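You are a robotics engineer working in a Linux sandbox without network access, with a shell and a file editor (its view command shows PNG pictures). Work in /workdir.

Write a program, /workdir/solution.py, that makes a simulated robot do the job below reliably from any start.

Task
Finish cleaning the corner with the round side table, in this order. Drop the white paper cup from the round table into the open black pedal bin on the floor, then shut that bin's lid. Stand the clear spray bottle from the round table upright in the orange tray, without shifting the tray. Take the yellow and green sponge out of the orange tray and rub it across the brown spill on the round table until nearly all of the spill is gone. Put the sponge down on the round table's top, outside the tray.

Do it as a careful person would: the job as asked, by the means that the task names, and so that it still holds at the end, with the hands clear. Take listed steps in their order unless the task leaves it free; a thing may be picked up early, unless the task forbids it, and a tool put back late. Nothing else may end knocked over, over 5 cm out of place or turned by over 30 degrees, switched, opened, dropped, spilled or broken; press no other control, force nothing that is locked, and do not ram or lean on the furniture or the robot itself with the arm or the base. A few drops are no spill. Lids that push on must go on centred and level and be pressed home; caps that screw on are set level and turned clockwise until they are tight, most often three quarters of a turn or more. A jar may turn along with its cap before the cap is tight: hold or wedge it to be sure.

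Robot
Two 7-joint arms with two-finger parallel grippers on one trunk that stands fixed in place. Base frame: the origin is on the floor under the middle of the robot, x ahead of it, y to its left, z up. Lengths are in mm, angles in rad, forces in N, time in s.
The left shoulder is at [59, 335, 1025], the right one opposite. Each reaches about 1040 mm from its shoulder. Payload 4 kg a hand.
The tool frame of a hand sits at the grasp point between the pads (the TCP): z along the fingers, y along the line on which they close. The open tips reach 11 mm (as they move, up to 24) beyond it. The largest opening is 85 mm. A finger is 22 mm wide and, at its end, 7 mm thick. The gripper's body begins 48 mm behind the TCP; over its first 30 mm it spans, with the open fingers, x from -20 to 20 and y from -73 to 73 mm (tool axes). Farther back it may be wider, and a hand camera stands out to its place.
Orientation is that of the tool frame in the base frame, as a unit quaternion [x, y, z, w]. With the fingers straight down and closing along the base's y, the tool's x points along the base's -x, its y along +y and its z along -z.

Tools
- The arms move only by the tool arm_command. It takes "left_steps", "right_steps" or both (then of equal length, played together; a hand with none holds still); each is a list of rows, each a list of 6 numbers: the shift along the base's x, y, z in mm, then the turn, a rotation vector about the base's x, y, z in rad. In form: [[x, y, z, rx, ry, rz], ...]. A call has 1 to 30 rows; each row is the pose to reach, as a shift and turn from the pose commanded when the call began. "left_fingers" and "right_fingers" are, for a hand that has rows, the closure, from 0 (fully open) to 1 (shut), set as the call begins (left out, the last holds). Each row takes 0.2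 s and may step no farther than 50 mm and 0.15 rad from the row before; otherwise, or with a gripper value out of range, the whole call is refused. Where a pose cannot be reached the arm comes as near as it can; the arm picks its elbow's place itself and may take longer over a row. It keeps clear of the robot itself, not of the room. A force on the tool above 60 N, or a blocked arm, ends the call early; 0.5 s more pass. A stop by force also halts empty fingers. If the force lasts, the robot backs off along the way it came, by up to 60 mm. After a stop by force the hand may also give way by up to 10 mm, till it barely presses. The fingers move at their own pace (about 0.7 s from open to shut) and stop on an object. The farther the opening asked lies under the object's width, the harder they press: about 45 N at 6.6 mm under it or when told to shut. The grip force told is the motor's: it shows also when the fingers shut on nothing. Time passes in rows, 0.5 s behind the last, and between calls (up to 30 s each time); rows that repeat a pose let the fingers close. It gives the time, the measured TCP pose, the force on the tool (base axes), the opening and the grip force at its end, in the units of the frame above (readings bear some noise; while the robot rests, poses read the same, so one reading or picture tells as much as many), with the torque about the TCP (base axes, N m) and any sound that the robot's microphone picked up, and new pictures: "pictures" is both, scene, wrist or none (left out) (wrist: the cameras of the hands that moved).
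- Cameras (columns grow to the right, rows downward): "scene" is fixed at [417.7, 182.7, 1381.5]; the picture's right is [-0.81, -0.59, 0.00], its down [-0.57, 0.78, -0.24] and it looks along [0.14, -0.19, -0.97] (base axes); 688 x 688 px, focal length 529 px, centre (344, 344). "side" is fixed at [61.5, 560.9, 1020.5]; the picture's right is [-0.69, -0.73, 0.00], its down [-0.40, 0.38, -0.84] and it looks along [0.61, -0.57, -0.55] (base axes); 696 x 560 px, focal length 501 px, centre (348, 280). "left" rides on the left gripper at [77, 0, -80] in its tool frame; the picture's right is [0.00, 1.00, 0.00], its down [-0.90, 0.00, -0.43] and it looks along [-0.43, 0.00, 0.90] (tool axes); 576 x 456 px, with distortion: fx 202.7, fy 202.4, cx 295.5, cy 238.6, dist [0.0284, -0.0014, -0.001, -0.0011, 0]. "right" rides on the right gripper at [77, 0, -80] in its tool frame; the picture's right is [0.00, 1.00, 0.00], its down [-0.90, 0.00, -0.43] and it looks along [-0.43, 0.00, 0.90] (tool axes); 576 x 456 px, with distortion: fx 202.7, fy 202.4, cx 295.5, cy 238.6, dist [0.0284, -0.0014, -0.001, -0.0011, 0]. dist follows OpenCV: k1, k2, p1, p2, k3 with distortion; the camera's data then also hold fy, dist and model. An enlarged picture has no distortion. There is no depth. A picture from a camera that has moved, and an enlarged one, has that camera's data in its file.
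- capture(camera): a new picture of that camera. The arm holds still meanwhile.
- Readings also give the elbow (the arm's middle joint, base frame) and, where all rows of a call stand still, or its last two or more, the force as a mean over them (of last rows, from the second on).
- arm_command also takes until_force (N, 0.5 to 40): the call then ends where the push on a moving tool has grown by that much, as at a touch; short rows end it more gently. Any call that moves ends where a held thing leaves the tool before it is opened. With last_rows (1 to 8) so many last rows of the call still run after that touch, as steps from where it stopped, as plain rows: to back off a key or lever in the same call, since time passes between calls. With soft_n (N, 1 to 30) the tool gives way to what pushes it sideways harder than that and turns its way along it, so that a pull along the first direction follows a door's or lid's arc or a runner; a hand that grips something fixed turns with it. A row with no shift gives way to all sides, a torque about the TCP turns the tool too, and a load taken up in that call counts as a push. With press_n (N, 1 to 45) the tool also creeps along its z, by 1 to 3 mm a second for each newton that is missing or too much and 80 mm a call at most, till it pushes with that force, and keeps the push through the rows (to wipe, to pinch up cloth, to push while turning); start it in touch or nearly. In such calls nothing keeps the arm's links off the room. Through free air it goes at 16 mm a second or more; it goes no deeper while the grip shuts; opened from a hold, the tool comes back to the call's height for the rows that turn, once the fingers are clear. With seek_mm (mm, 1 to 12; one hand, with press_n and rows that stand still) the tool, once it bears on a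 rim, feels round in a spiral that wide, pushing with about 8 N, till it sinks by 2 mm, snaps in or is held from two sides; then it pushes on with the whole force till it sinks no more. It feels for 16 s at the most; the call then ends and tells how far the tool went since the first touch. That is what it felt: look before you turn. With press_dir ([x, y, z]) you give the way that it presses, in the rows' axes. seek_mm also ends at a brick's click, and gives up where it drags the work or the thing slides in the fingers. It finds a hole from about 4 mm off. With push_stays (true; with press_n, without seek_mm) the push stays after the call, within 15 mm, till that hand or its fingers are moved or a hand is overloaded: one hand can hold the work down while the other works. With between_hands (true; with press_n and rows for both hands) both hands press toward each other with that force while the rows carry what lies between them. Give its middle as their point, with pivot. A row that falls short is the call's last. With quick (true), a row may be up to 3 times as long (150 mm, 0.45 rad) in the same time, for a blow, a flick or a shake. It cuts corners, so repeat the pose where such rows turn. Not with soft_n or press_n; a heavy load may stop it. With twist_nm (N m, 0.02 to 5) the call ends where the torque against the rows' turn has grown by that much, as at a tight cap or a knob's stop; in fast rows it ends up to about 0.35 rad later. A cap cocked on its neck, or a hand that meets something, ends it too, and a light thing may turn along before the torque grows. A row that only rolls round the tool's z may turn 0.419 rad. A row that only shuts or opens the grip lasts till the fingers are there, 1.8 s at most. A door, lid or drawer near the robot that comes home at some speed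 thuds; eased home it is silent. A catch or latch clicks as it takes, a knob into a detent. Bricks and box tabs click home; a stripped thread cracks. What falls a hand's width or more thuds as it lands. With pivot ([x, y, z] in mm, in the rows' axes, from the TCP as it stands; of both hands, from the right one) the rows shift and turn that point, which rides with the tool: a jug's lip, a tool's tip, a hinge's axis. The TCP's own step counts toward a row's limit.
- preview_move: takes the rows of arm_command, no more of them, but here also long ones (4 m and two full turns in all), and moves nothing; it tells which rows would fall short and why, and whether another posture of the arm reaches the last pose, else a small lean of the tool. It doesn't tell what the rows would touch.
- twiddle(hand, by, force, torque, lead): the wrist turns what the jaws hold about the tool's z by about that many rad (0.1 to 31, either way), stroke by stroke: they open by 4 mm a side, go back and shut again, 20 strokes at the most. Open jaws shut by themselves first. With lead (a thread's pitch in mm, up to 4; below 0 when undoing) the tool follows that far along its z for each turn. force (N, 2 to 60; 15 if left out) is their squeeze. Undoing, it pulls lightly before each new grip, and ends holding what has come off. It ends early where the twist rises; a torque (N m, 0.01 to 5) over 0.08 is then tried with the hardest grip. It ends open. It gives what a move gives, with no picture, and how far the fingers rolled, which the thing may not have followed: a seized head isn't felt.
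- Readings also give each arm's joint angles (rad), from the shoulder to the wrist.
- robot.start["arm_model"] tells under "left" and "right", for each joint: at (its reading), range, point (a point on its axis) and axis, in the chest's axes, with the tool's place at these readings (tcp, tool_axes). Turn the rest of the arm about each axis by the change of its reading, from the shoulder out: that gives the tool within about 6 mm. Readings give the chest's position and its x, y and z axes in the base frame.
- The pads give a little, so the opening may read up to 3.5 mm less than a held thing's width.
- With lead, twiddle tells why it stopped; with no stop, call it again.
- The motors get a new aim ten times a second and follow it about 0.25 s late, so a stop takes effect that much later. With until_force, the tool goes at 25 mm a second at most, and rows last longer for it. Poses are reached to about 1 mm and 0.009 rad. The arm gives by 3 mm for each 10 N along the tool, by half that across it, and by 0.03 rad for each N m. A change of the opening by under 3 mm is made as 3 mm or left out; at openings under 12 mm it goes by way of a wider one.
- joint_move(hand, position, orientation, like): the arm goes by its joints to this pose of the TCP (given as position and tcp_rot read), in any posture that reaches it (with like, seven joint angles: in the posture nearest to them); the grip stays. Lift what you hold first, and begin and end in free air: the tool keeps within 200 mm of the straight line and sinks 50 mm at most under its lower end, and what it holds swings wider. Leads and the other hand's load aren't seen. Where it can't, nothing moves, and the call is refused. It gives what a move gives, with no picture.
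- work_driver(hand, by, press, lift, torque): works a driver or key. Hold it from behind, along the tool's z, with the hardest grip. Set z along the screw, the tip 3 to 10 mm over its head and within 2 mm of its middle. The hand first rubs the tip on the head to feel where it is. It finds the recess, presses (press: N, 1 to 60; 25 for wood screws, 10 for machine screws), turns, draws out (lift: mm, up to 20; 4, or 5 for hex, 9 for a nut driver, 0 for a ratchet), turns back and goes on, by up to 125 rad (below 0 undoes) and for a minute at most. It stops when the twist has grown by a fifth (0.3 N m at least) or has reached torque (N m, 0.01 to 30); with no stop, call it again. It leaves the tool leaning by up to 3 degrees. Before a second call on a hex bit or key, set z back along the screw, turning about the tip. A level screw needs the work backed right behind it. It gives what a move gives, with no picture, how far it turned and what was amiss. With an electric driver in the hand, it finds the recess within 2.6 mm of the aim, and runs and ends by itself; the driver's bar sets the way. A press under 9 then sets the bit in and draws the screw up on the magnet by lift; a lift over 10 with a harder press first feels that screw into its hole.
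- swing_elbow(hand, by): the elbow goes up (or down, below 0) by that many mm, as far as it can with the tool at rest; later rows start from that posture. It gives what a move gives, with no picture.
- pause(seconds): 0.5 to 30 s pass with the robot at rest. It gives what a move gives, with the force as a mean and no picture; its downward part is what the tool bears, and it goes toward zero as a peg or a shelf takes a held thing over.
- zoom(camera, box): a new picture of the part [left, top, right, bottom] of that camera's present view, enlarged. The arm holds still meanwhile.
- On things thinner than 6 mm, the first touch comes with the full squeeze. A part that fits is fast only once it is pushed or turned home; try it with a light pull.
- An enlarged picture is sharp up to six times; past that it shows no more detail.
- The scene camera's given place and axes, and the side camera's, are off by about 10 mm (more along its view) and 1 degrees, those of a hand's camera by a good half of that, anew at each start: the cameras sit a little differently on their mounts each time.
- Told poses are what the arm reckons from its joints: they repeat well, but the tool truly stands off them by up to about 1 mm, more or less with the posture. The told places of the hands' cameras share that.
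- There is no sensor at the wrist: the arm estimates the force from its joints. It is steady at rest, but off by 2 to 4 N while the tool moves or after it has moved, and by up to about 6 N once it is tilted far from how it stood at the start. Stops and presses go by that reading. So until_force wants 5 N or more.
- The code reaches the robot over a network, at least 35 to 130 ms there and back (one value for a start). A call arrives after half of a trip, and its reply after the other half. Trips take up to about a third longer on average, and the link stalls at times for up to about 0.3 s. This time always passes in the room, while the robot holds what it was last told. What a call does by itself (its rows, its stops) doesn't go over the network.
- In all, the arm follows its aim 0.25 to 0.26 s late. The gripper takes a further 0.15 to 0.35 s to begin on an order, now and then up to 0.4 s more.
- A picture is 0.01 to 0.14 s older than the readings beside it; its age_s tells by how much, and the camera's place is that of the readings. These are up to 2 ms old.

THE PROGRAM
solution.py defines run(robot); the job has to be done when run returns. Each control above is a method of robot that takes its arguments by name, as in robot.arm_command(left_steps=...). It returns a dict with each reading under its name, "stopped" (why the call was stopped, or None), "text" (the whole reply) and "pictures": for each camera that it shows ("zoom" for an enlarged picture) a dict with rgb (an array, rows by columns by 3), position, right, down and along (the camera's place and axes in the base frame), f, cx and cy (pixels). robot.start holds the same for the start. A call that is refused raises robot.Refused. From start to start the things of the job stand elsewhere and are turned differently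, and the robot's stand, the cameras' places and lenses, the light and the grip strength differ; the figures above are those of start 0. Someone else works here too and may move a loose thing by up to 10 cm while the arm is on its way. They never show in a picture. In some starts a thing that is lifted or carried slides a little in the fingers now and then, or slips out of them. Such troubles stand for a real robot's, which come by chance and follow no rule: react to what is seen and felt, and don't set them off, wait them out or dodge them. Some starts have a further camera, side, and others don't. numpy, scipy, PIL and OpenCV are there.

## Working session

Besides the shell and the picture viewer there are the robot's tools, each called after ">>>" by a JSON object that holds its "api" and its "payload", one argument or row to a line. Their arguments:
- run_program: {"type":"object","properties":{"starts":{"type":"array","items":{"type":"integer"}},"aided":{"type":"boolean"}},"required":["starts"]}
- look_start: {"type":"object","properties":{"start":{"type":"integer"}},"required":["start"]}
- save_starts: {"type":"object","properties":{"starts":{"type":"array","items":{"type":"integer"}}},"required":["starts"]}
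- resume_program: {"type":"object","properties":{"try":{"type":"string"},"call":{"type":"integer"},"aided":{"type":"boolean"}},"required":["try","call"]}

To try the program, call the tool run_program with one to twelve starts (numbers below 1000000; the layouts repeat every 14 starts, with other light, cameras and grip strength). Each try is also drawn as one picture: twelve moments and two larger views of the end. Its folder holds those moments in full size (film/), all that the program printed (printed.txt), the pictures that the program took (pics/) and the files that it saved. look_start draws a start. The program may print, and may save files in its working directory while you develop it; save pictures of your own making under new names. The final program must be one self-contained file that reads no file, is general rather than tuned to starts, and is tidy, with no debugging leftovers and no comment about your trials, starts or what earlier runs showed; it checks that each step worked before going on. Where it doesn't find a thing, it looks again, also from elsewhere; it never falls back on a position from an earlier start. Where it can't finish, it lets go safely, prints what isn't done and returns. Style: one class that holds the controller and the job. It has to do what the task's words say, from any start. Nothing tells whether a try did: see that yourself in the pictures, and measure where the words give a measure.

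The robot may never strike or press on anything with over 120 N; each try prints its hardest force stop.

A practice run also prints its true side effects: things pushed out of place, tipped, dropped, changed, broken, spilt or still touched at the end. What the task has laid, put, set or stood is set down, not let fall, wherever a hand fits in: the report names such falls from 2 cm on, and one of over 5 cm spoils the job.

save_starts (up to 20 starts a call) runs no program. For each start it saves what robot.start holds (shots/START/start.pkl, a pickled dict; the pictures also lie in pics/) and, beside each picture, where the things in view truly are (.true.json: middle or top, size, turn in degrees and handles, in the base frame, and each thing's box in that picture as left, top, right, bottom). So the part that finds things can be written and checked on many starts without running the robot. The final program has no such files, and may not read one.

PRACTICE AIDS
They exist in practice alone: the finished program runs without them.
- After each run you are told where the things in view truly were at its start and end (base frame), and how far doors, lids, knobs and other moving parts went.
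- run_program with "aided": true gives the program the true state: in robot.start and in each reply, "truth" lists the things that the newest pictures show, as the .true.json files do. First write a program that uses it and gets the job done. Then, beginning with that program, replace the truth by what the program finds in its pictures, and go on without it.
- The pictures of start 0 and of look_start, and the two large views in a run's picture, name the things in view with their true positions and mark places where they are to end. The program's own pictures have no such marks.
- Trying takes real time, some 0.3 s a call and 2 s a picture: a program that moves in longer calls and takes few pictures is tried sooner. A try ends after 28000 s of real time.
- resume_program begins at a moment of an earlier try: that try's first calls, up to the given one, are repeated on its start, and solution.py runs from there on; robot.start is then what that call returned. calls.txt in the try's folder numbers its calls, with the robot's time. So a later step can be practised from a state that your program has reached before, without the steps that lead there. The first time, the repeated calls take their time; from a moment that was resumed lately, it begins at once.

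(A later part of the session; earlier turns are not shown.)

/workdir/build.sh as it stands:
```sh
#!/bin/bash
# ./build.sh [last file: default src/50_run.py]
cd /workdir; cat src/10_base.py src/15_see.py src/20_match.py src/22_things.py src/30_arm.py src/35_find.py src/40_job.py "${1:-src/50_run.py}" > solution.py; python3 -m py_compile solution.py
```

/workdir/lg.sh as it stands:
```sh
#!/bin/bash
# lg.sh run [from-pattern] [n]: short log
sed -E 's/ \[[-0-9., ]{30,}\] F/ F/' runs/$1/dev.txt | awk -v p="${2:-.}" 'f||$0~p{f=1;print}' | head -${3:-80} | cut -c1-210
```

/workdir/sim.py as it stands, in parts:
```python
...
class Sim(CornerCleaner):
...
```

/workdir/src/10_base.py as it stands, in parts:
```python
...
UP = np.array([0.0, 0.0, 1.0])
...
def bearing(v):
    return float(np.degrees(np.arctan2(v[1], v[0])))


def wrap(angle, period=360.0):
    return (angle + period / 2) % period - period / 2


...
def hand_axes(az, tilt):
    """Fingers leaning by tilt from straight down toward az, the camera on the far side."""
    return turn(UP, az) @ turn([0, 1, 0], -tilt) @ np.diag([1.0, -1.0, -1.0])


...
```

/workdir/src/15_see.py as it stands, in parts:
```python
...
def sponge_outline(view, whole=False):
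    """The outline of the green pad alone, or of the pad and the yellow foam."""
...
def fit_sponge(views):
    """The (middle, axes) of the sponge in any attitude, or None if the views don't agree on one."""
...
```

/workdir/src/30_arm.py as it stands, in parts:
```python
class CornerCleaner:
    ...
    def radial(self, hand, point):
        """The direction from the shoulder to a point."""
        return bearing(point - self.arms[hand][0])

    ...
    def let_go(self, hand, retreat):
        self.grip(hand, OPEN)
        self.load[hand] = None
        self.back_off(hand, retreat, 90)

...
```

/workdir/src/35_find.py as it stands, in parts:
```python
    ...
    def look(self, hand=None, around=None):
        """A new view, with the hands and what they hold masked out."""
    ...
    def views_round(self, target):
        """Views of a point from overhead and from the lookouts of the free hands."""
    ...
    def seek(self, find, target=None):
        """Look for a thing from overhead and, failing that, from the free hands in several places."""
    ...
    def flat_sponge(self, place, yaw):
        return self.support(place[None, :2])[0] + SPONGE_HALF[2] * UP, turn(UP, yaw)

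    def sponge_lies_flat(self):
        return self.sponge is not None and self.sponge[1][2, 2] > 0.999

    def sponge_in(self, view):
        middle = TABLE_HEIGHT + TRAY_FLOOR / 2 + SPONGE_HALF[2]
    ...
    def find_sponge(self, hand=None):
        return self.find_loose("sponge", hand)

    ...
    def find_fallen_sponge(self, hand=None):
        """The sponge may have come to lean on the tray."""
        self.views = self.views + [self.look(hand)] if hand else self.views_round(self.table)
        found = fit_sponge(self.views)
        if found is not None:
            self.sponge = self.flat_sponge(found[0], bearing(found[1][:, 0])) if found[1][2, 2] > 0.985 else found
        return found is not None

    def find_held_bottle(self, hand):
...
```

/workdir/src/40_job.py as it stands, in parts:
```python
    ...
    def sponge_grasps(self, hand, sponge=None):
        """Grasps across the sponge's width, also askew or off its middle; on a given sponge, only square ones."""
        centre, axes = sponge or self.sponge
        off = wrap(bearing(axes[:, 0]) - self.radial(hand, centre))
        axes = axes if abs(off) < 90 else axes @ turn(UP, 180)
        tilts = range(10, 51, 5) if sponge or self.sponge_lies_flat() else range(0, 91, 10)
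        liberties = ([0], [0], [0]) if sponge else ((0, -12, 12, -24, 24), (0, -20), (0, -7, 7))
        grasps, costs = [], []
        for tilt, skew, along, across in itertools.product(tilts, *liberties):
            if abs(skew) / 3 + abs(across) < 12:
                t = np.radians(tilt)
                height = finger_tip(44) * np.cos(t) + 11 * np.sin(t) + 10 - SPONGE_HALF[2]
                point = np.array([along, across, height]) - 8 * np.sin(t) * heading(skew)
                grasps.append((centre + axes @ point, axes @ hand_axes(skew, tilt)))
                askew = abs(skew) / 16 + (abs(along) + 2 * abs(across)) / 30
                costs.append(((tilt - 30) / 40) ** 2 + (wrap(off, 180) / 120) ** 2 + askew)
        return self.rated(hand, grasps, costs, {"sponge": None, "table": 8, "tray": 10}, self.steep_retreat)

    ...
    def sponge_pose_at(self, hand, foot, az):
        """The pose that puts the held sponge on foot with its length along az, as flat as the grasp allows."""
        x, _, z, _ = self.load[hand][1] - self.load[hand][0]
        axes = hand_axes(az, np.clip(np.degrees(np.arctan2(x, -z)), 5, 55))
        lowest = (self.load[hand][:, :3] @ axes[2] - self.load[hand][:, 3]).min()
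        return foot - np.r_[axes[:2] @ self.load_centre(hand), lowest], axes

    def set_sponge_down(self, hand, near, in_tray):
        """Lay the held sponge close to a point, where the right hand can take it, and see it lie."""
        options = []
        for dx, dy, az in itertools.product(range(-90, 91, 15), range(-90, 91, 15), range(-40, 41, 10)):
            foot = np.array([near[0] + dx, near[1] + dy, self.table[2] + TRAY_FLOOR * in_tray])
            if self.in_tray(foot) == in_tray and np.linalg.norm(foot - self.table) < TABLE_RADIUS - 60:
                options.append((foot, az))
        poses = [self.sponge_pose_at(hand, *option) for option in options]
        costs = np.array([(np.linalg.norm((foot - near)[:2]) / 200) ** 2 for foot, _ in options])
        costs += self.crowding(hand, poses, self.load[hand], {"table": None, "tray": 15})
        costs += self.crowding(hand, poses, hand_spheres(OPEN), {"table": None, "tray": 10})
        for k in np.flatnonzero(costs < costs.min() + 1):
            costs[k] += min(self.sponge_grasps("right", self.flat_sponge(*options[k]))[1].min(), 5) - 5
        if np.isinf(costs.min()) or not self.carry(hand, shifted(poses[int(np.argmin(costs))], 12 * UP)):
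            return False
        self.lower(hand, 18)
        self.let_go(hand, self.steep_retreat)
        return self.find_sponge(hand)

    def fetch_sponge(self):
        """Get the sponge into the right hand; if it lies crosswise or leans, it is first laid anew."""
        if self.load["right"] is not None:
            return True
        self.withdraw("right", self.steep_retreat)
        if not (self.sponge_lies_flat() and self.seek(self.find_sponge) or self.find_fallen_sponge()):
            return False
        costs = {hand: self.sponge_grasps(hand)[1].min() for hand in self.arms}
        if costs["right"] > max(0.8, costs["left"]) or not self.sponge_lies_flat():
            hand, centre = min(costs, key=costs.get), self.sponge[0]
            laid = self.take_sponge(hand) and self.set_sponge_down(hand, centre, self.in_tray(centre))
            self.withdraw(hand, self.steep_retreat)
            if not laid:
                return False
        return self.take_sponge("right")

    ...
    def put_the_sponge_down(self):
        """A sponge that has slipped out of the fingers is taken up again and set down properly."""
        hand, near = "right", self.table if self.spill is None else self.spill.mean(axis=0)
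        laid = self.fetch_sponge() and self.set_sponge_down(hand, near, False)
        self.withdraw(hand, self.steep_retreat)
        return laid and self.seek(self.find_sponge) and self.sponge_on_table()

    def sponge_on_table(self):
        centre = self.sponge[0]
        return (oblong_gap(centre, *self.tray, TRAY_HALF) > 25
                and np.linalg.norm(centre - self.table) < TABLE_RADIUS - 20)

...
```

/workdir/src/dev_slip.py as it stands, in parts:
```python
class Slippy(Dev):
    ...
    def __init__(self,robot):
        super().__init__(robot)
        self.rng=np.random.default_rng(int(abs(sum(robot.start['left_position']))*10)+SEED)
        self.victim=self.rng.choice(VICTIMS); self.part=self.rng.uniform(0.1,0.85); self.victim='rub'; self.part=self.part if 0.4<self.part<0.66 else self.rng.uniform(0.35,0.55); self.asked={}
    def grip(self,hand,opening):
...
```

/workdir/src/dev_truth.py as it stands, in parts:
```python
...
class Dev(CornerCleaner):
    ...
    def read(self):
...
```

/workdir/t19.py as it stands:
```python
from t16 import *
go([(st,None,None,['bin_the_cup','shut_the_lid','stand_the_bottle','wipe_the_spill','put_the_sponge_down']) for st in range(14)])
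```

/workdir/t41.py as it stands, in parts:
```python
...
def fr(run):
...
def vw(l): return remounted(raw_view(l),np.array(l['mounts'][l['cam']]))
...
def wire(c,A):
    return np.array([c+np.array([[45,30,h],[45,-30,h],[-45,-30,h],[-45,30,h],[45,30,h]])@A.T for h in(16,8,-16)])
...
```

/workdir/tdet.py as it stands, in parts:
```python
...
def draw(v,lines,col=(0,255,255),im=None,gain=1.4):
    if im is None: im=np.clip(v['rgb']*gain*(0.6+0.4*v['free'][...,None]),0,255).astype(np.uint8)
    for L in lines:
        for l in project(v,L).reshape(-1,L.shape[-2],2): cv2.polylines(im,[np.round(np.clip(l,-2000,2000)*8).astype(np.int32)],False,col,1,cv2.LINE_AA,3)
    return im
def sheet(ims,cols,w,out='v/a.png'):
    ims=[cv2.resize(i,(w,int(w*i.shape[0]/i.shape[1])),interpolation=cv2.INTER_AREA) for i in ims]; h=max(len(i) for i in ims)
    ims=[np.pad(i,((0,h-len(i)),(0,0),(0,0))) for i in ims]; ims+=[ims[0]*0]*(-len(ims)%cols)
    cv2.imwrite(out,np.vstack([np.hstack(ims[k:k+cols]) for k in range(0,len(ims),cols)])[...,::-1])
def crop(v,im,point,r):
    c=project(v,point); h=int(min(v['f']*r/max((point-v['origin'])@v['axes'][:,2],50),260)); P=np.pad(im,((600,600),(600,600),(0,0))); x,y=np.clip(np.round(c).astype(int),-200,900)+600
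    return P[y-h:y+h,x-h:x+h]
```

View /workdir/v/a.png

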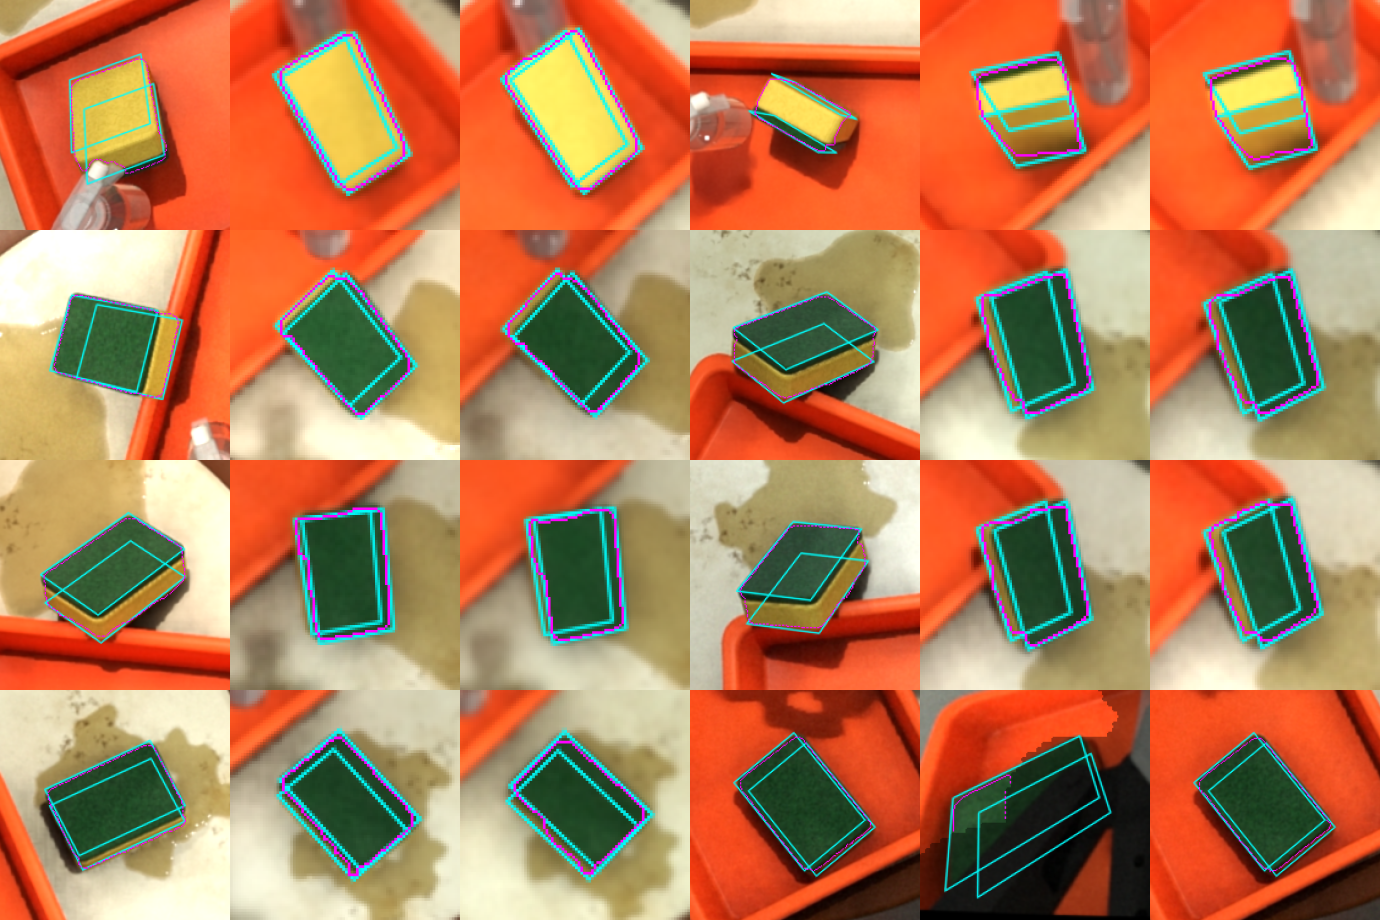

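```bash
cd /workdir && python3 - <<'EOF'
def sub(f,a,b,n=1):
    s=open(f).read(); assert s.count(a)==n,(f,a,s.count(a)); open(f,'w').write(s.replace(a,b))
f='src/35_find.py'
sub(f,'''    def sponge_lies_flat(self):
        return self.sponge is not None and self.sponge[1][2, 2] > 0.999
''','''    def sponge_lies_flat(self):
        """Whether it is known to lie flat with its green side up, so that one view is enough to find it."""
        return self.sponge is not None and np.allclose(self.sponge[1][2], UP)
''')
sub(f,'''        """The sponge may have come to lean on the tray."""
        self.views = self.views + [self.look(hand)] if hand else self.views_round(self.table)
        found = fit_sponge(self.views)
        if found is not None:
            self.sponge = self.flat_sponge(found[0], bearing(found[1][:, 0])) if found[1][2, 2] > 0.985 else found
        return found is not None
''','''        """The sponge may have turned over or come to lean on something."""
        self.views = self.views + [self.look(hand)] if hand else self.views_round(self.table)
        found = fit_sponge(self.views)
        if found is not None and found[1][2, 2] > 0.97 and not hand:
            found = next(filter(None, map(self.sponge_in, self.views)), found)
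        self.sponge = found or self.sponge
        return found is not None
''')
f='src/40_job.py'
sub(f,'''        off = wrap(bearing(axes[:, 0]) - self.radial(hand, centre))
''','''        off = wrap(bearing(axes[:, 1]) - 90 - self.radial(hand, centre))
''')
sub(f,"else range(0, 91, 10)","else range(-80, 131, 10)")
sub(f,'''        axes = hand_axes(az, np.clip(np.degrees(np.arctan2(x, -z)), 5, 55))
''','''        axes = hand_axes(az, np.clip(30 + wrap(bearing([-z, x]) - 30, 180), 5, 55))
''')
sub(f,'''        if costs["right"] > max(0.8, costs["left"]) or not self.sponge_lies_flat():
''','''        if costs["right"] > 0.8:
''')
sub(f,'''        """Get the sponge into the right hand; if it lies crosswise or leans, it is first laid anew."""''',
'''        """Get the sponge into the right hand; if it lies awkwardly, the better placed hand first lays it anew."""''')
sub(f,'''        self.let_go(hand, self.steep_retreat)
        return self.find_sponge(hand)
''','''        self.let_go(hand, self.steep_retreat)
        return self.find_sponge(hand) or self.find_fallen_sponge()
''')
sub(f,'''        return laid and self.seek(self.find_sponge) and self.sponge_on_table()
''','''        return laid and self.sponge_on_table()
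''')
EOF
cat > t45.py <<'EOF'
from sim import *
for st in range(14):
    c=Sim(st); c.cup=None; c.bottle=(c.table-21*U+115*V+3*UP,UP); c.bin=(*c.bin[:2],0.)
    print(st,c.table[:2].round(),[round(c.sponge_grasps(h)[1].min(),2) for h in ('right','left')])
EOF
python3 t45.py
```

```text
0 [ 813. -167.] [np.float64(1.96), np.float64(0.03)]
1 [ 813. -167.] [np.float64(1.98), np.float64(0.03)]
2 [ 848. -132.] [np.float64(inf), np.float64(0.04)]
3 [ 848. -132.] [np.float64(inf), np.float64(0.04)]
4 [ 883. -167.] [np.float64(inf), np.float64(0.1)]
5 [ 777. -203.] [np.float64(1.09), np.float64(0.02)]
6 [ 777. -132.] [np.float64(1.92), np.float64(0.03)]
7 [ 813. -238.] [np.float64(1.07), np.float64(0.02)]
8 [ 848. -132.] [np.float64(inf), np.float64(0.04)]
9 [ 813. -167.] [np.float64(1.97), np.float64(0.03)]
10 [ 777. -132.] [np.float64(1.92), np.float64(0.03)]
11 [ 777. -203.] [np.float64(1.09), np.float64(0.02)]
12 [ 813. -238.] [np.float64(1.07), np.float64(0.02)]
13 [ 848. -132.] [np.float64(inf), np.float64(0.04)]
```

```bash
cd /workdir && python3 - <<'EOF'
s=open('src/dev_slip.py').read()
s=s.replace("self.part=self.part if 0.4<self.part<0.66 else self.rng.uniform(0.35,0.55)","self.part=self.part if 0.4<self.part<0.46 else self.rng.uniform(0.35,0.55)-0.0 if abs(self.part-0.68)<0.01 else self.rng.uniform(0.28,0.46)")
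open('src/dev_slip.py','w').write(s)
EOF
cat src/dev_log.py src/dev_slip.py > src/dev_both.py && ./build.sh src/dev_both.py && awk 'length>120' src/[1-5]*.py; python3 t19.py | tail -15
```

```text
0 None (-195, -134) 00000 (-21, 115) {} 7
1 None (-178, -143) 00000 (-21, 115) {} 7
2 None (25, -132) 00000 (-22, 115) {} 7
3 None (-196, -120) 00000 (-22, 115) {} 7
4 None (-213, -112) 00000 (-22, 115) {} 7
5 None (-197, -129) 00000 (-21, 115) {} 8
6 None (-180, -128) 00000 (-21, 115) {} 8
7 None (-190, -127) 00000 (-21, 115) {} 7
8 None (-192, -132) 00000 (-22, 115) {} 7
9 None (-173, -170) 00000 (-21, 115) {} 8
10 None (-173, -148) 00000 (-21, 115) {} 8
11 None (-197, -129) 00000 (-21, 115) {} 8
12 None (-195, -126) 00000 (-21, 115) {} 7
13 None (-213, -112) 00000 (-22, 115) {} 7
14 cases
```

>>> {"api": "run_program", "payload": {
  "starts": [111,112,101,102,103,104,105,114]
}}

```text
start 111: the program ran to its end; ended at 319 s after 190 calls; force stops 0; side effects: none; picture: runs/031_start111/film.png
truly, at the start (base frame, mm): used paper cup middle [618.0, -61.0, 556.0], turned -130.0 degrees; inner pail middle [571.0, 260.0, 173.0], turned -42.0 degrees; floor bin lid middle [688.0, 390.0, 427.0], turned to 98.0 degrees (shut 0.0, open 98.0); spray bottle middle [707.0, -297.0, 593.0], turned -45.0 degrees; orange tray top [835.0, 0.0, 524.0], turned -57.0 degrees; sponge middle [802.0, 50.0, 540.0]; round side table top [710.0, -185.0, 521.0], turned -45.0 degrees; clear spray bottle trigger middle [689.0, -278.0, 672.0], turned to -0.0 degrees (shut 0.0, open 20.0); spray head middle [701.0, -291.0, 618.0], turned -45.0 degrees; plastic tray middle [835.0, 0.0, 543.0], turned -57.0 degrees; round side table middle [848.0, -132.0, 261.0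], turned -45.0 degrees
truly, at the end (base frame, mm): used paper cup middle [601.0, 236.0, 88.0], turned -98.0 degrees; inner pail middle [571.0, 260.0, 173.0], turned -42.0 degrees; floor bin lid middle [585.0, 275.0, 331.0], turned to -0.0 degrees (shut 0.0, open 98.0); spray bottle middle [912.0, -33.0, 596.0], turned -20.0 degrees; orange tray top [835.0, 0.0, 524.0], turned -57.0 degrees; sponge middle [707.0, -178.0, 537.0]; round side table top [710.0, -185.0, 521.0], turned -45.0 degrees
truly, parts that move: floor bin lid turns from 0 (shut) to 98 (open) degrees: 98 at the start, -0 to 98 on the way, -0 at the end; clear spray bottle trigger turns from 0 (shut) to 20 (open) degrees: -0 at the start, -0 to -0 on the way, -0 at the end; floor bin pail handle turns from 0 (shut) to 180 (open) degrees: -0 at the start, -0 to -0 on the way, -0 at the end; floor bin pedal turns from 0 (shut) to 10 (open) degrees: -0 at the start, -0 to -0 on the way, -0 at the end
The corner is clean.

start 112: the program ran to its end; ended at 1373 s after 788 calls; force stops 0; side effects: none; picture: runs/031_start112/film.png
truly, at the start (base frame, mm): used paper cup middle [580.0, -124.0, 556.0], turned -56.0 degrees; inner pail middle [536.0, 225.0, 173.0], turned -42.0 degrees; floor bin lid middle [653.0, 355.0, 427.0], turned to 98.0 degrees (shut 0.0, open 98.0); spray bottle middle [672.0, -332.0, 593.0], turned -45.0 degrees; orange tray top [800.0, -36.0, 524.0], turned -57.0 degrees; sponge middle [767.0, 14.0, 540.0]; round side table top [675.0, -220.0, 521.0], turned -45.0 degrees; clear spray bottle trigger middle [653.0, -313.0, 672.0], turned to -0.0 degrees (shut 0.0, open 20.0); spray head middle [666.0, -326.0, 618.0], turned -45.0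 degrees
truly, at the end (base frame, mm): used paper cup middle [583.0, 209.0, 88.0], turned -37.0 degrees; inner pail middle [536.0, 225.0, 173.0], turned -42.0 degrees; floor bin lid middle [549.0, 240.0, 331.0], turned to -0.0 degrees (shut 0.0, open 98.0); spray bottle middle [800.0, -122.0, 596.0], turned -30.0 degrees; orange tray top [801.0, -34.0, 524.0], turned -57.0 degrees; sponge middle [806.0, -11.0, 540.0]; round side table top [675.0, -220.0, 521.0], turned -45.0 degrees
truly, parts that move: floor bin lid turns from 0 (shut) to 98 (open) degrees: 98 at the start, -0 to 98 on the way, -0 at the end; clear spray bottle trigger turns from 0 (shut) to 20 (open) degrees: -0 at the start, -0 to -0 on the way, -0 at the end; floor bin pail handle turns from 0 (shut) to 180 (open) degrees: -0 at the start, -0 to -0 on the way, -0 at the end; floor bin pedal turns from 0 (shut) to 10 (open) degrees: -0 at the start, -0 to -0 on the way, -0 at the end
Not done: wiping up the spill; putting the sponge down on the table; leaving the bottle upright in the tray and the tray where it stood

start 101: the program ran to its end; ended at 315 s after 191 calls; force stops 0; side effects: none; picture: runs/031_start101/film.png
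truly, at the start (base frame, mm): used paper cup middle [625.0, -78.0, 556.0], turned -8.0 degrees; inner pail middle [571.0, 260.0, 173.0], turned -42.0 degrees; floor bin lid middle [688.0, 390.0, 427.0], turned to 98.0 degrees (shut 0.0, open 98.0); spray bottle middle [707.0, -297.0, 593.0], turned -45.0 degrees; orange tray top [835.0, 0.0, 524.0], turned -57.0 degrees; sponge middle [802.0, 50.0, 540.0]; round side table top [710.0, -185.0, 521.0], turned -45.0 degrees; clear spray bottle trigger middle [689.0, -278.0, 672.0], turned to -0.0 degrees (shut 0.0, open 20.0); spray head middle [701.0, -291.0, 618.0], turned -45.0 degrees
truly, at the end (base frame, mm): used paper cup middle [611.0, 255.0, 88.0], turned 0.0 degrees; inner pail middle [571.0, 260.0, 173.0], turned -42.0 degrees; floor bin lid middle [584.0, 275.0, 331.0], turned to -0.0 degrees (shut 0.0, open 98.0); spray bottle middle [913.0, -34.0, 596.0], turned -19.0 degrees; orange tray top [835.0, 0.0, 524.0], turned -57.0 degrees; sponge middle [706.0, -176.0, 537.0]; round side table top [710.0, -185.0, 521.0], turned -45.0 degrees
truly, parts that move: floor bin lid turns from 0 (shut) to 98 (open) degrees: 98 at the start, -0 to 98 on the way, -0 at the end; clear spray bottle trigger turns from 0 (shut) to 20 (open) degrees: -0 at the start, -0 to -0 on the way, -0 at the end; floor bin pail handle turns from 0 (shut) to 180 (open) degrees: -0 at the start, -0 to -0 on the way, -0 at the end; floor bin pedal turns from 0 (shut) to 10 (open) degrees: -0 at the start, -0 to -0 on the way, -0 at the end
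The corner is clean.

start 102: the program ran to its end; ended at 500 s after 339 calls; force stops 0; side effects: sponge was dropped, not set down; sponge was let fall 13 cm into its place; picture: runs/031_start102/film.png
truly, at the start (base frame, mm): used paper cup middle [653.0, -96.0, 556.0], turned -41.0 degrees; inner pail middle [607.0, 225.0, 173.0], turned -42.0 degrees; floor bin lid middle [723.0, 355.0, 427.0], turned to 98.0 degrees (shut 0.0, open 98.0); spray bottle middle [743.0, -332.0, 593.0], turned -45.0 degrees; orange tray top [870.0, -36.0, 524.0], turned -57.0 degrees; sponge middle [838.0, 15.0, 540.0]; round side table top [745.0, -220.0, 521.0], turned -45.0 degrees; clear spray bottle trigger middle [724.0, -313.0, 672.0], turned to -0.0 degrees (shut 0.0, open 20.0); spray head middle [737.0, -326.0, 618.0], turned -45.0 degrees; plastic tray middle [870.0, -36.0, 543.0], turned -57.0 degrees
truly, at the end (base frame, mm): used paper cup middle [647.0, 223.0, 88.0], turned -30.0 degrees; inner pail middle [607.0, 225.0, 173.0], turned -42.0 degrees; floor bin lid middle [620.0, 240.0, 331.0], turned to -0.0 degrees (shut 0.0, open 98.0); spray bottle middle [869.0, -121.0, 596.0], turned -30.0 degrees; orange tray top [871.0, -36.0, 524.0], turned -57.0 degrees; sponge middle [800.0, -16.0, 558.0]; round side table top [745.0, -220.0, 521.0], turned -45.0 degrees
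truly, parts that move: floor bin lid turns from 0 (shut) to 98 (open) degrees: 98 at the start, -0 to 98 on the way, -0 at the end; clear spray bottle trigger turns from 0 (shut) to 20 (open) degrees: -0 at the start, -0 to -0 on the way, -0 at the end; floor bin pail handle turns from 0 (shut) to 180 (open) degrees: -0 at the start, -0 to -0 on the way, -0 at the end; floor bin pedal turns from 0 (shut) to 10 (open) degrees: -0 at the start, -0 to -0 on the way, -0 at the end
Not done: wiping up the spill; putting the sponge down on the table; leaving the bottle upright in the tray and the tray where it stood

start 103: the program ran to its end; ended at 446 s after 273 calls; force stops 0; side effects: none; picture: runs/031_start103/film.png
truly, at the start (base frame, mm): used paper cup middle [547.0, -155.0, 556.0], turned -146.0 degrees; inner pail middle [501.0, 190.0, 173.0], turned -42.0 degrees; floor bin lid middle [617.0, 319.0, 427.0], turned to 98.0 degrees (shut 0.0, open 98.0); spray bottle middle [636.0, -368.0, 593.0], turned -45.0 degrees; orange tray top [764.0, -71.0, 524.0], turned -57.0 degrees; sponge middle [732.0, -21.0, 540.0]; round side table top [639.0, -256.0, 521.0], turned -45.0 degrees; spray head middle [630.0, -362.0, 618.0], turned -45.0 degrees; plastic tray middle [764.0, -71.0, 543.0], turned -57.0 degrees; round side table middle [777.0, -203.0, 261.0], turned -45.0 degrees
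truly, at the end (base frame, mm): used paper cup middle [546.0, 177.0, 88.0], turned -119.0 degrees; inner pail middle [501.0, 189.0, 173.0], turned -42.0 degrees; floor bin lid middle [514.0, 204.0, 331.0], turned to -0.0 degrees (shut 0.0, open 98.0); spray bottle middle [763.0, -162.0, 596.0], turned -30.0 degrees; orange tray top [765.0, -71.0, 524.0], turned -57.0 degrees; sponge middle [637.0, -247.0, 537.0]; round side table top [639.0, -256.0, 521.0], turned -45.0 degrees
truly, parts that move: floor bin lid turns from 0 (shut) to 98 (open) degrees: 98 at the start, -0 to 98 on the way, -0 at the end; clear spray bottle trigger turns from 0 (shut) to 20 (open) degrees: -0 at the start, -0 to -0 on the way, -0 at the end; floor bin pail handle turns from 0 (shut) to 180 (open) degrees: -0 at the start, -0 to -0 on the way, -0 at the end; floor bin pedal turns from 0 (shut) to 10 (open) degrees: -0 at the start, -0 to -0 on the way, -0 at the end
The corner is clean.

start 104: the program ran to its end; ended at 882 s after 500 calls; force stops 0; side effects: none; picture: runs/031_start104/film.png
truly, at the start (base frame, mm): used paper cup middle [559.0, -95.0, 556.0], turned 17.0 degrees; inner pail middle [501.0, 260.0, 173.0], turned -42.0 degrees; floor bin lid middle [617.0, 390.0, 427.0], turned to 98.0 degrees (shut 0.0, open 98.0); spray bottle middle [637.0, -297.0, 593.0], turned -45.0 degrees; orange tray top [764.0, 0.0, 524.0], turned -57.0 degrees; sponge middle [732.0, 50.0, 540.0]; round side table top [639.0, -185.0, 521.0], turned -45.0 degrees; clear spray bottle trigger middle [618.0, -278.0, 672.0], turned to -0.0 degrees (shut 0.0, open 20.0); spray head middle [630.0, -291.0, 618.0], turned -45.0 degrees; plastic tray middle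 [764.0, 0.0, 543.0], turned -57.0 degrees
truly, at the end (base frame, mm): used paper cup middle [539.0, 249.0, 88.0], turned 88.0 degrees; inner pail middle [500.0, 260.0, 173.0], turned -42.0 degrees; floor bin lid middle [514.0, 275.0, 331.0], turned to -0.0 degrees (shut 0.0, open 98.0); spray bottle middle [835.0, -42.0, 596.0], turned -18.0 degrees; orange tray top [754.0, -11.0, 524.0], turned -54.0 degrees; sponge middle [705.0, -48.0, 540.0]; round side table top [639.0, -185.0, 521.0], turned -45.0 degrees
truly, parts that move: floor bin lid turns from 0 (shut) to 98 (open) degrees: 98 at the start, -0 to 98 on the way, -0 at the end; clear spray bottle trigger turns from 0 (shut) to 20 (open) degrees: -0 at the start, -0 to -0 on the way, -0 at the end; floor bin pail handle turns from 0 (shut) to 180 (open) degrees: -0 at the start, -0 to -0 on the way, -0 at the end; floor bin pedal turns from 0 (shut) to 10 (open) degrees: -0 at the start, -0 to -0 on the way, -0 at the end
Not done: wiping up the spill; putting the sponge down on the table; leaving the bottle upright in the tray and the tray where it stood

start 105: the program ran to its end; ended at 431 s after 262 calls; force stops 0; side effects: none; picture: runs/031_start105/film.png
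truly, at the start (base frame, mm): used paper cup middle [589.0, -193.0, 556.0], turned 142.0 degrees; inner pail middle [536.0, 154.0, 173.0], turned -42.0 degrees; floor bin lid middle [653.0, 284.0, 427.0], turned to 98.0 degrees (shut 0.0, open 98.0); spray bottle middle [672.0, -403.0, 593.0], turned -45.0 degrees; orange tray top [800.0, -106.0, 524.0], turned -57.0 degrees; sponge middle [767.0, -56.0, 540.0]; round side table top [675.0, -291.0, 521.0], turned -45.0 degrees; clear spray bottle trigger middle [653.0, -384.0, 672.0], turned to -0.0 degrees (shut 0.0, open 20.0); spray head middle [666.0, -397.0, 618.0], turned -45.0 degrees; plastic tray middle [800.0, -106.0, 543.0], turned -57.0 degrees
truly, at the end (base frame, mm): used paper cup middle [577.0, 134.0, 88.0], turned 174.0 degrees; inner pail middle [536.0, 154.0, 173.0], turned -42.0 degrees; floor bin lid middle [549.0, 169.0, 331.0], turned to -0.0 degrees (shut 0.0, open 98.0); spray bottle middle [803.0, -193.0, 596.0], turned -35.0 degrees; orange tray top [800.0, -106.0, 524.0], turned -57.0 degrees; sponge middle [676.0, -282.0, 537.0]; round side table top [675.0, -291.0, 521.0], turned -45.0 degrees
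truly, parts that move: floor bin lid turns from 0 (shut) to 98 (open) degrees: 98 at the start, -0 to 98 on the way, -0 at the end; clear spray bottle trigger turns from 0 (shut) to 20 (open) degrees: -0 at the start, -0 to -0 on the way, -0 at the end; floor bin pail handle turns from 0 (shut) to 180 (open) degrees: -0 at the start, -0 to -0 on the way, -0 at the end; floor bin pedal turns from 0 (shut) to 10 (open) degrees: -0 at the start, -0 to -0 on the way, -0 at the end
The corner is clean.

start 114: the program ran to its end; ended at 393 s after 284 calls; force stops 0; side effects: none; picture: runs/031_start114/film.png
truly, at the start (base frame, mm): used paper cup middle [772.0, -243.0, 556.0], turned -127.0 degrees; inner pail middle [571.0, 260.0, 173.0], turned -42.0 degrees; floor bin lid middle [688.0, 390.0, 427.0], turned to 98.0 degrees (shut 0.0, open 98.0); spray bottle middle [707.0, -297.0, 593.0], turned -45.0 degrees; orange tray top [835.0, 0.0, 524.0], turned -57.0 degrees; sponge middle [802.0, 50.0, 540.0]; round side table top [710.0, -185.0, 521.0], turned -45.0 degrees; plastic tray middle [835.0, 0.0, 543.0], turned -57.0 degrees
truly, at the end (base frame, mm): used paper cup middle [552.0, 283.0, 88.0], turned -16.0 degrees; inner pail middle [571.0, 260.0, 173.0], turned -42.0 degrees; floor bin lid middle [585.0, 275.0, 331.0], turned to -0.0 degrees (shut 0.0, open 98.0); spray bottle middle [833.0, -86.0, 596.0], turned -21.0 degrees; orange tray top [835.0, 0.0, 524.0], turned -57.0 degrees; sponge middle [707.0, -172.0, 537.0]; round side table top [710.0, -185.0, 521.0], turned -45.0 degrees
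truly, parts that move: floor bin lid turns from 0 (shut) to 98 (open) degrees: 98 at the start, -0 to 98 on the way, -0 at the end; clear spray bottle trigger turns from 0 (shut) to 20 (open) degrees: -0 at the start, -0 to -0 on the way, -0 at the end; floor bin pail handle turns from 0 (shut) to 180 (open) degrees: -0 at the start, -0 to -0 on the way, -0 at the end; floor bin pedal turns from 0 (shut) to 10 (open) degrees: -0 at the start, -0 to -0 on the way, -0 at the end
The corner is clean.
```

```bash
cd /workdir; for s in 112 102 104; do echo "== $s"; ./lg.sh 031_start$s INJECT 400 | grep -E -v "^[lr] .*(travel|close_in|back_off)" | cut -c1-150 | head -42; done
```

```text
== 112
INJECT rub 0.36
TRAVEL FAILED right [ 703. -257.  566.] None
STEP wipe_the_spill False
   find_spill None True [1927, 1933]
r 205.3 1 command/grip/grip [703 -81 638] F [2.8, 1.8, -2.0] w 85.1 0.1 
   find_fallen_sponge None True [[794.4, -10.2, 551.9], [38, [0.16, 0.16, 0.97]]]
   find_fallen_sponge right True [[794.5, -9.9, 551.7], [38, [0.14, 0.18, 0.97]]]
   find_fallen_sponge right True [[794.5, -9.7, 551.9], [38, [0.13, 0.19, 0.97]]]
   find_fallen_sponge right True [[794.7, -9.5, 551.3], [38, [0.1, 0.18, 0.98]]]
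   find_fallen_sponge right True [[795.0, -9.4, 550.6], [38, [0.08, 0.18, 0.98]]]
r 256.8 1 command/grip/grip [790  -7 568] F [2.0, -0.1, 2.8] w 54.1 2.8 
r 257.6 1 command/pick_up/take_sponge [790  -9 573] F [0.8, 0.1, 0.5] w 53.5 1.9 
r 259.5 1 command/grip/grip [791  -8 573] F [1.6, 1.2, 3.4] w 43.2 2.9 
r 261.0 1 command/pick_up/take_sponge [791  -8 580] F [0.7, 1.9, 0.5] w 42.9 2.6 
TRAVEL FAILED right [803.   5. 569.] stopped in row 3 (right hand): the held thing left the tool; the commanded pose is now the measured one
r 265.3 3 command/lower/set_sponge_down [804   5 568] F [0.7, 0.7, 3.8] w 42.2 1.3 ['stopped in row 3 (right hand): the force on the tool changed by a
r 267.1 1 command/grip/grip [804   5 568] F [2.3, 2.8, 1.9] w 85.1 0.0 
   find_sponge right False None
TRAVEL FAILED left [ 516. -122.  831.] None
   find_fallen_sponge None True [[805.9, -30.0, 550.5], [13, [0.22, 0.05, 0.97]]]
   find_fallen_sponge right True [[805.3, -29.2, 552.4], [13, [-0.09, 0.41, 0.91]]]
   find_fallen_sponge right True [[805.1, -28.9, 551.7], [12, [-0.09, 0.4, 0.91]]]
   find_fallen_sponge right True [[805.2, -28.9, 551.1], [13, [-0.11, 0.41, 0.91]]]
   find_fallen_sponge right True [[805.5, -29.3, 549.7], [14, [0.07, -0.38, 0.92]]]
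   find_fallen_sponge right True [[805.3, -29.3, 549.6], [13, [0.08, -0.37, 0.93]]]
   find_fallen_sponge right True [[805.2, -29.3, 550.1], [-167, [0.08, -0.38, 0.92]]]
   find_fallen_sponge right True [[805.1, -29.3, 550.2], [13, [0.08, -0.36, 0.93]]]
   find_fallen_sponge right True [[805.1, -29.4, 549.8], [13, [0.07, -0.37, 0.93]]]
r 331.5 1 command/grip/grip [799 -33 564] F [3.8, -0.2, -1.0] w 54.1 1.4 
r 332.3 1 command/pick_up/take_sponge [799 -33 569] F [4.9, 1.2, -2.0] w 53.1 0.1 
r 333.4 1 command/grip/grip [799 -33 570] F [4.7, 1.4, -2.1] w 42.2 0.0 
r 334.2 1 command/pick_up/take_sponge [799 -33 575] F [5.4, 1.9, 0.1] w 42.2 0.1 
STEP wipe_the_spill False
   find_spill None True [1889, 1933]
r 337.2 1 command/grip/grip [799 -33 576] F [6.0, 0.7, 1.0] w 85.1 0.0 
   find_fallen_sponge None True [[818.3, -12.8, 551.3], [8, [0.2, 0.05, 0.98]]]
   find_fallen_sponge right True [[817.3, -12.7, 552.4], [8, [-0.01, 0.37, 0.93]]]
   find_fallen_sponge right True [[817.4, -12.4, 551.9], [-172, [-0.05, 0.39, 0.92]]]
   find_fallen_sponge right True [[817.7, -12.2, 551.3], [-172, [-0.06, 0.4, 0.92]]]
   find_fallen_sponge right True [[818.0, -12.2, 550.7], [9, [-0.06, 0.4, 0.91]]]
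   find_fallen_sponge right True [[818.3, -12.5, 549.8], [9, [0.04, -0.37, 0.93]]]
   find_fallen_sponge right True [[818.2, -12.4, 550.3], [-171, [0.05, -0.39, 0.92]]]
== 102
INJECT rub 0.3
TRAVEL FAILED right [ 776. -255.  566.] None
STEP wipe_the_spill False
   find_spill None True [1978, 1978]
r 199.6 1 command/grip/grip [777 -30 710] F [2.0, -1.4, -1.9] w 85.3 0.1 
   find_fallen_sponge None True [[802.8, -17.8, 556.8], [179, [-0.02, 0.8, 0.6]]]
STEP wipe_the_spill False
   find_spill None True [1961, 1978]
   find_fallen_sponge None True [[802.7, -17.9, 557.0], [179, [-0.02, 0.8, 0.6]]]
STEP wipe_the_spill False
   find_spill None True [1963, 1978]
   find_fallen_sponge None True [[802.9, -17.9, 556.5], [0, [-0.03, 0.8, 0.6]]]
STEP wipe_the_spill False
   find_spill None True [1954, 1978]
   find_fallen_sponge None True [[802.4, -17.8, 557.1], [0, [-0.01, 0.8, 0.61]]]
STEP wipe_the_spill False
   find_spill None True [1969, 1978]
   find_fallen_sponge None True [[802.5, -18.0, 557.1], [0, [-0.01, 0.79, 0.61]]]
STEP wipe_the_spill False
   find_fallen_sponge None True [[802.7, -18.0, 556.4], [180, [-0.03, 0.8, 0.6]]]
STEP put_the_sponge_down False
   find_fallen_sponge None True [[802.6, -17.9, 556.8], [180, [-0.03, 0.8, 0.6]]]
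STEP put_the_sponge_down False
   find_fallen_sponge None True [[802.5, -17.9, 557.1], [180, [-0.02, 0.8, 0.6]]]
STEP put_the_sponge_down False
   find_fallen_sponge None True [[803.3, -18.0, 556.7], [0, [-0.03, 0.8, 0.6]]]
STEP put_the_sponge_down False
   find_fallen_sponge None True [[802.5, -17.8, 557.2], [0, [-0.01, 0.79, 0.61]]]
STEP put_the_sponge_down False
   find_fallen_sponge None True [[802.6, -17.9, 556.9], [180, [-0.02, 0.8, 0.6]]]
STEP put_the_sponge_down False
== 104
INJECT rub 0.42
TRAVEL FAILED right [ 662. -240.  566.] None
STEP wipe_the_spill False
   find_spill None True [2539, 2548]
r 231.6 1 command/grip/grip [648  -6 708] F [1.1, -0.3, -0.7] w 85.3 0.0 
   find_fallen_sponge None True [[718.0, -31.2, 552.5], [123, [0.28, 0.21, 0.93]]]
   find_fallen_sponge left True [[718.3, -31.5, 552.6], [-56, [0.31, 0.21, 0.93]]]
   find_fallen_sponge left True [[718.8, -31.6, 552.0], [124, [0.31, 0.21, 0.93]]]
   find_fallen_sponge left True [[719.5, -31.7, 550.5], [124, [0.27, 0.18, 0.95]]]
   find_fallen_sponge left True [[720.0, -31.8, 549.2], [-55, [0.23, 0.16, 0.96]]]
l 291.7 1 command/grip/grip [722 -25 568] F [0.9, 2.5, -2.5] w 53.1 0.5 
l 292.5 1 command/pick_up/take_sponge [722 -26 573] F [2.6, 1.9, -2.3] w 53.1 0.4 
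l 293.8 1 command/grip/grip [722 -26 573] F [3.3, 2.0, -2.9] w 42.3 0.5 
l 294.6 1 command/pick_up/take_sponge [722 -26 579] F [2.4, 2.5, -2.8] w 42.3 0.4 
l 297.5 1 command/grip/grip [722 -26 579] F [2.2, 2.4, -2.8] w 85.3 0.1 
STEP wipe_the_spill False
   find_spill None True [2549, 2548]
   find_fallen_sponge None True [[711.2, -37.3, 554.7], [123, [0.36, 0.27, 0.89]]]
   find_fallen_sponge left True [[711.6, -37.5, 554.1], [123, [0.35, 0.26, 0.9]]]
   find_fallen_sponge left True [[711.9, -37.7, 553.6], [-57, [0.36, 0.26, 0.9]]]
   find_fallen_sponge left True [[712.1, -37.8, 553.0], [-57, [0.36, 0.26, 0.9]]]
   find_fallen_sponge left True [[712.7, -38.2, 548.1], [-57, [0.18, 0.14, 0.97]]]
STEP wipe_the_spill False
   find_spill None True [2553, 2548]
   find_fallen_sponge None True [[711.5, -37.4, 554.5], [123, [0.36, 0.27, 0.89]]]
   find_fallen_sponge left True [[711.8, -37.6, 554.0], [-57, [0.36, 0.25, 0.9]]]
   find_fallen_sponge left True [[712.1, -37.7, 553.6], [123, [0.36, 0.26, 0.9]]]
   find_fallen_sponge left True [[712.3, -37.9, 553.1], [123, [0.36, 0.25, 0.9]]]
   find_fallen_sponge left True [[712.4, -38.0, 552.3], [123, [0.33, 0.24, 0.91]]]
l 413.8 1 command/grip/grip [716 -29 569] F [3.1, 1.2, -2.4] w 53.1 0.2 
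l 414.7 1 command/pick_up/take_sponge [716 -28 574] F [1.4, 2.3, -2.7] w 53.1 0.0 
l 415.9 1 command/grip/grip [716 -29 574] F [2.2, 2.5, -2.7] w 42.3 0.2 
l 416.7 1 command/pick_up/take_sponge [716 -29 580] F [3.1, 3.2, -3.0] w 42.3 0.0 
l 420.0 1 command/grip/grip [716 -29 580] F [3.0, 3.1, -3.0] w 84.7 0.1 
STEP wipe_the_spill False
   find_spill None True [2569, 2548]
   find_fallen_sponge None True [[704.4, -48.0, 554.4], [-55, [0.35, 0.27, 0.89]]]
   find_fallen_sponge left True [[704.8, -48.2, 553.8], [125, [0.35, 0.26, 0.9]]]
   find_fallen_sponge left True [[705.1, -48.3, 553.4], [125, [0.35, 0.26, 0.9]]]
   find_fallen_sponge left True [[705.3, -48.5, 552.9], [-55, [0.35, 0.26, 0.9]]]
   find_fallen_sponge left True [[705.8, -48.8, 548.6], [125, [0.2, 0.11, 0.97]]]
STEP wipe_the_spill False
```

```bash
cd /workdir && cat > t44.py <<'EOF'
from t41 import *
def last_round(run):
    F=fr(run); K=[i for i,l in enumerate(F) if l['cam']=='scene' and 'views_round' in l['who'] and 'find_fallen_sponge' in ' '.join(l['who'])]
    return [[vw(l) for l in F[k:k+5] if 'views_round' in l['who'] or '<listcomp>' in l['who']] for k in (K[0],K[-1])]
if __name__=='__main__':
  ims=[]
  for run in ['031_start%d'%s for s in (112,104,102)]:
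    for V in last_round(run)[:1 if '102' in run else 2]:
      t=time.time(); r=fit_sponge(V)
      print(run,len(V),r and (r[0].round(),r[1][:,2].round(2),round(bearing(r[1][:,1]))),round(time.time()-t,1))
      for v in (V+V)[:5]:
        im=draw(v,[wire(*r)[::2]])
        for p in sponge_outline(v,True): cv2.circle(im,tuple(np.round(p).astype(int)),0,(255,0,255))
        ims.append(crop(v,im,r[0],80))
  sheet(ims,5,250)
EOF
python3 t44.py
```

```text
031_start112 5 (array([794., -10., 552.]), array([0.16, 0.16, 0.97]), 129) 1.3
031_start112 5 (array([802.,   3., 554.]), array([-0.03,  0.44,  0.9 ]), -85) 1.3
031_start104 5 (array([718., -31., 553.]), array([0.28, 0.21, 0.93]), -147) 1.0
031_start104 5 (array([705., -48., 555.]), array([0.35, 0.28, 0.89]), -146) 1.1
031_start102 5 (array([803., -18., 557.]), array([-0.02,  0.8 ,  0.6 ]), -94) 1.5
```

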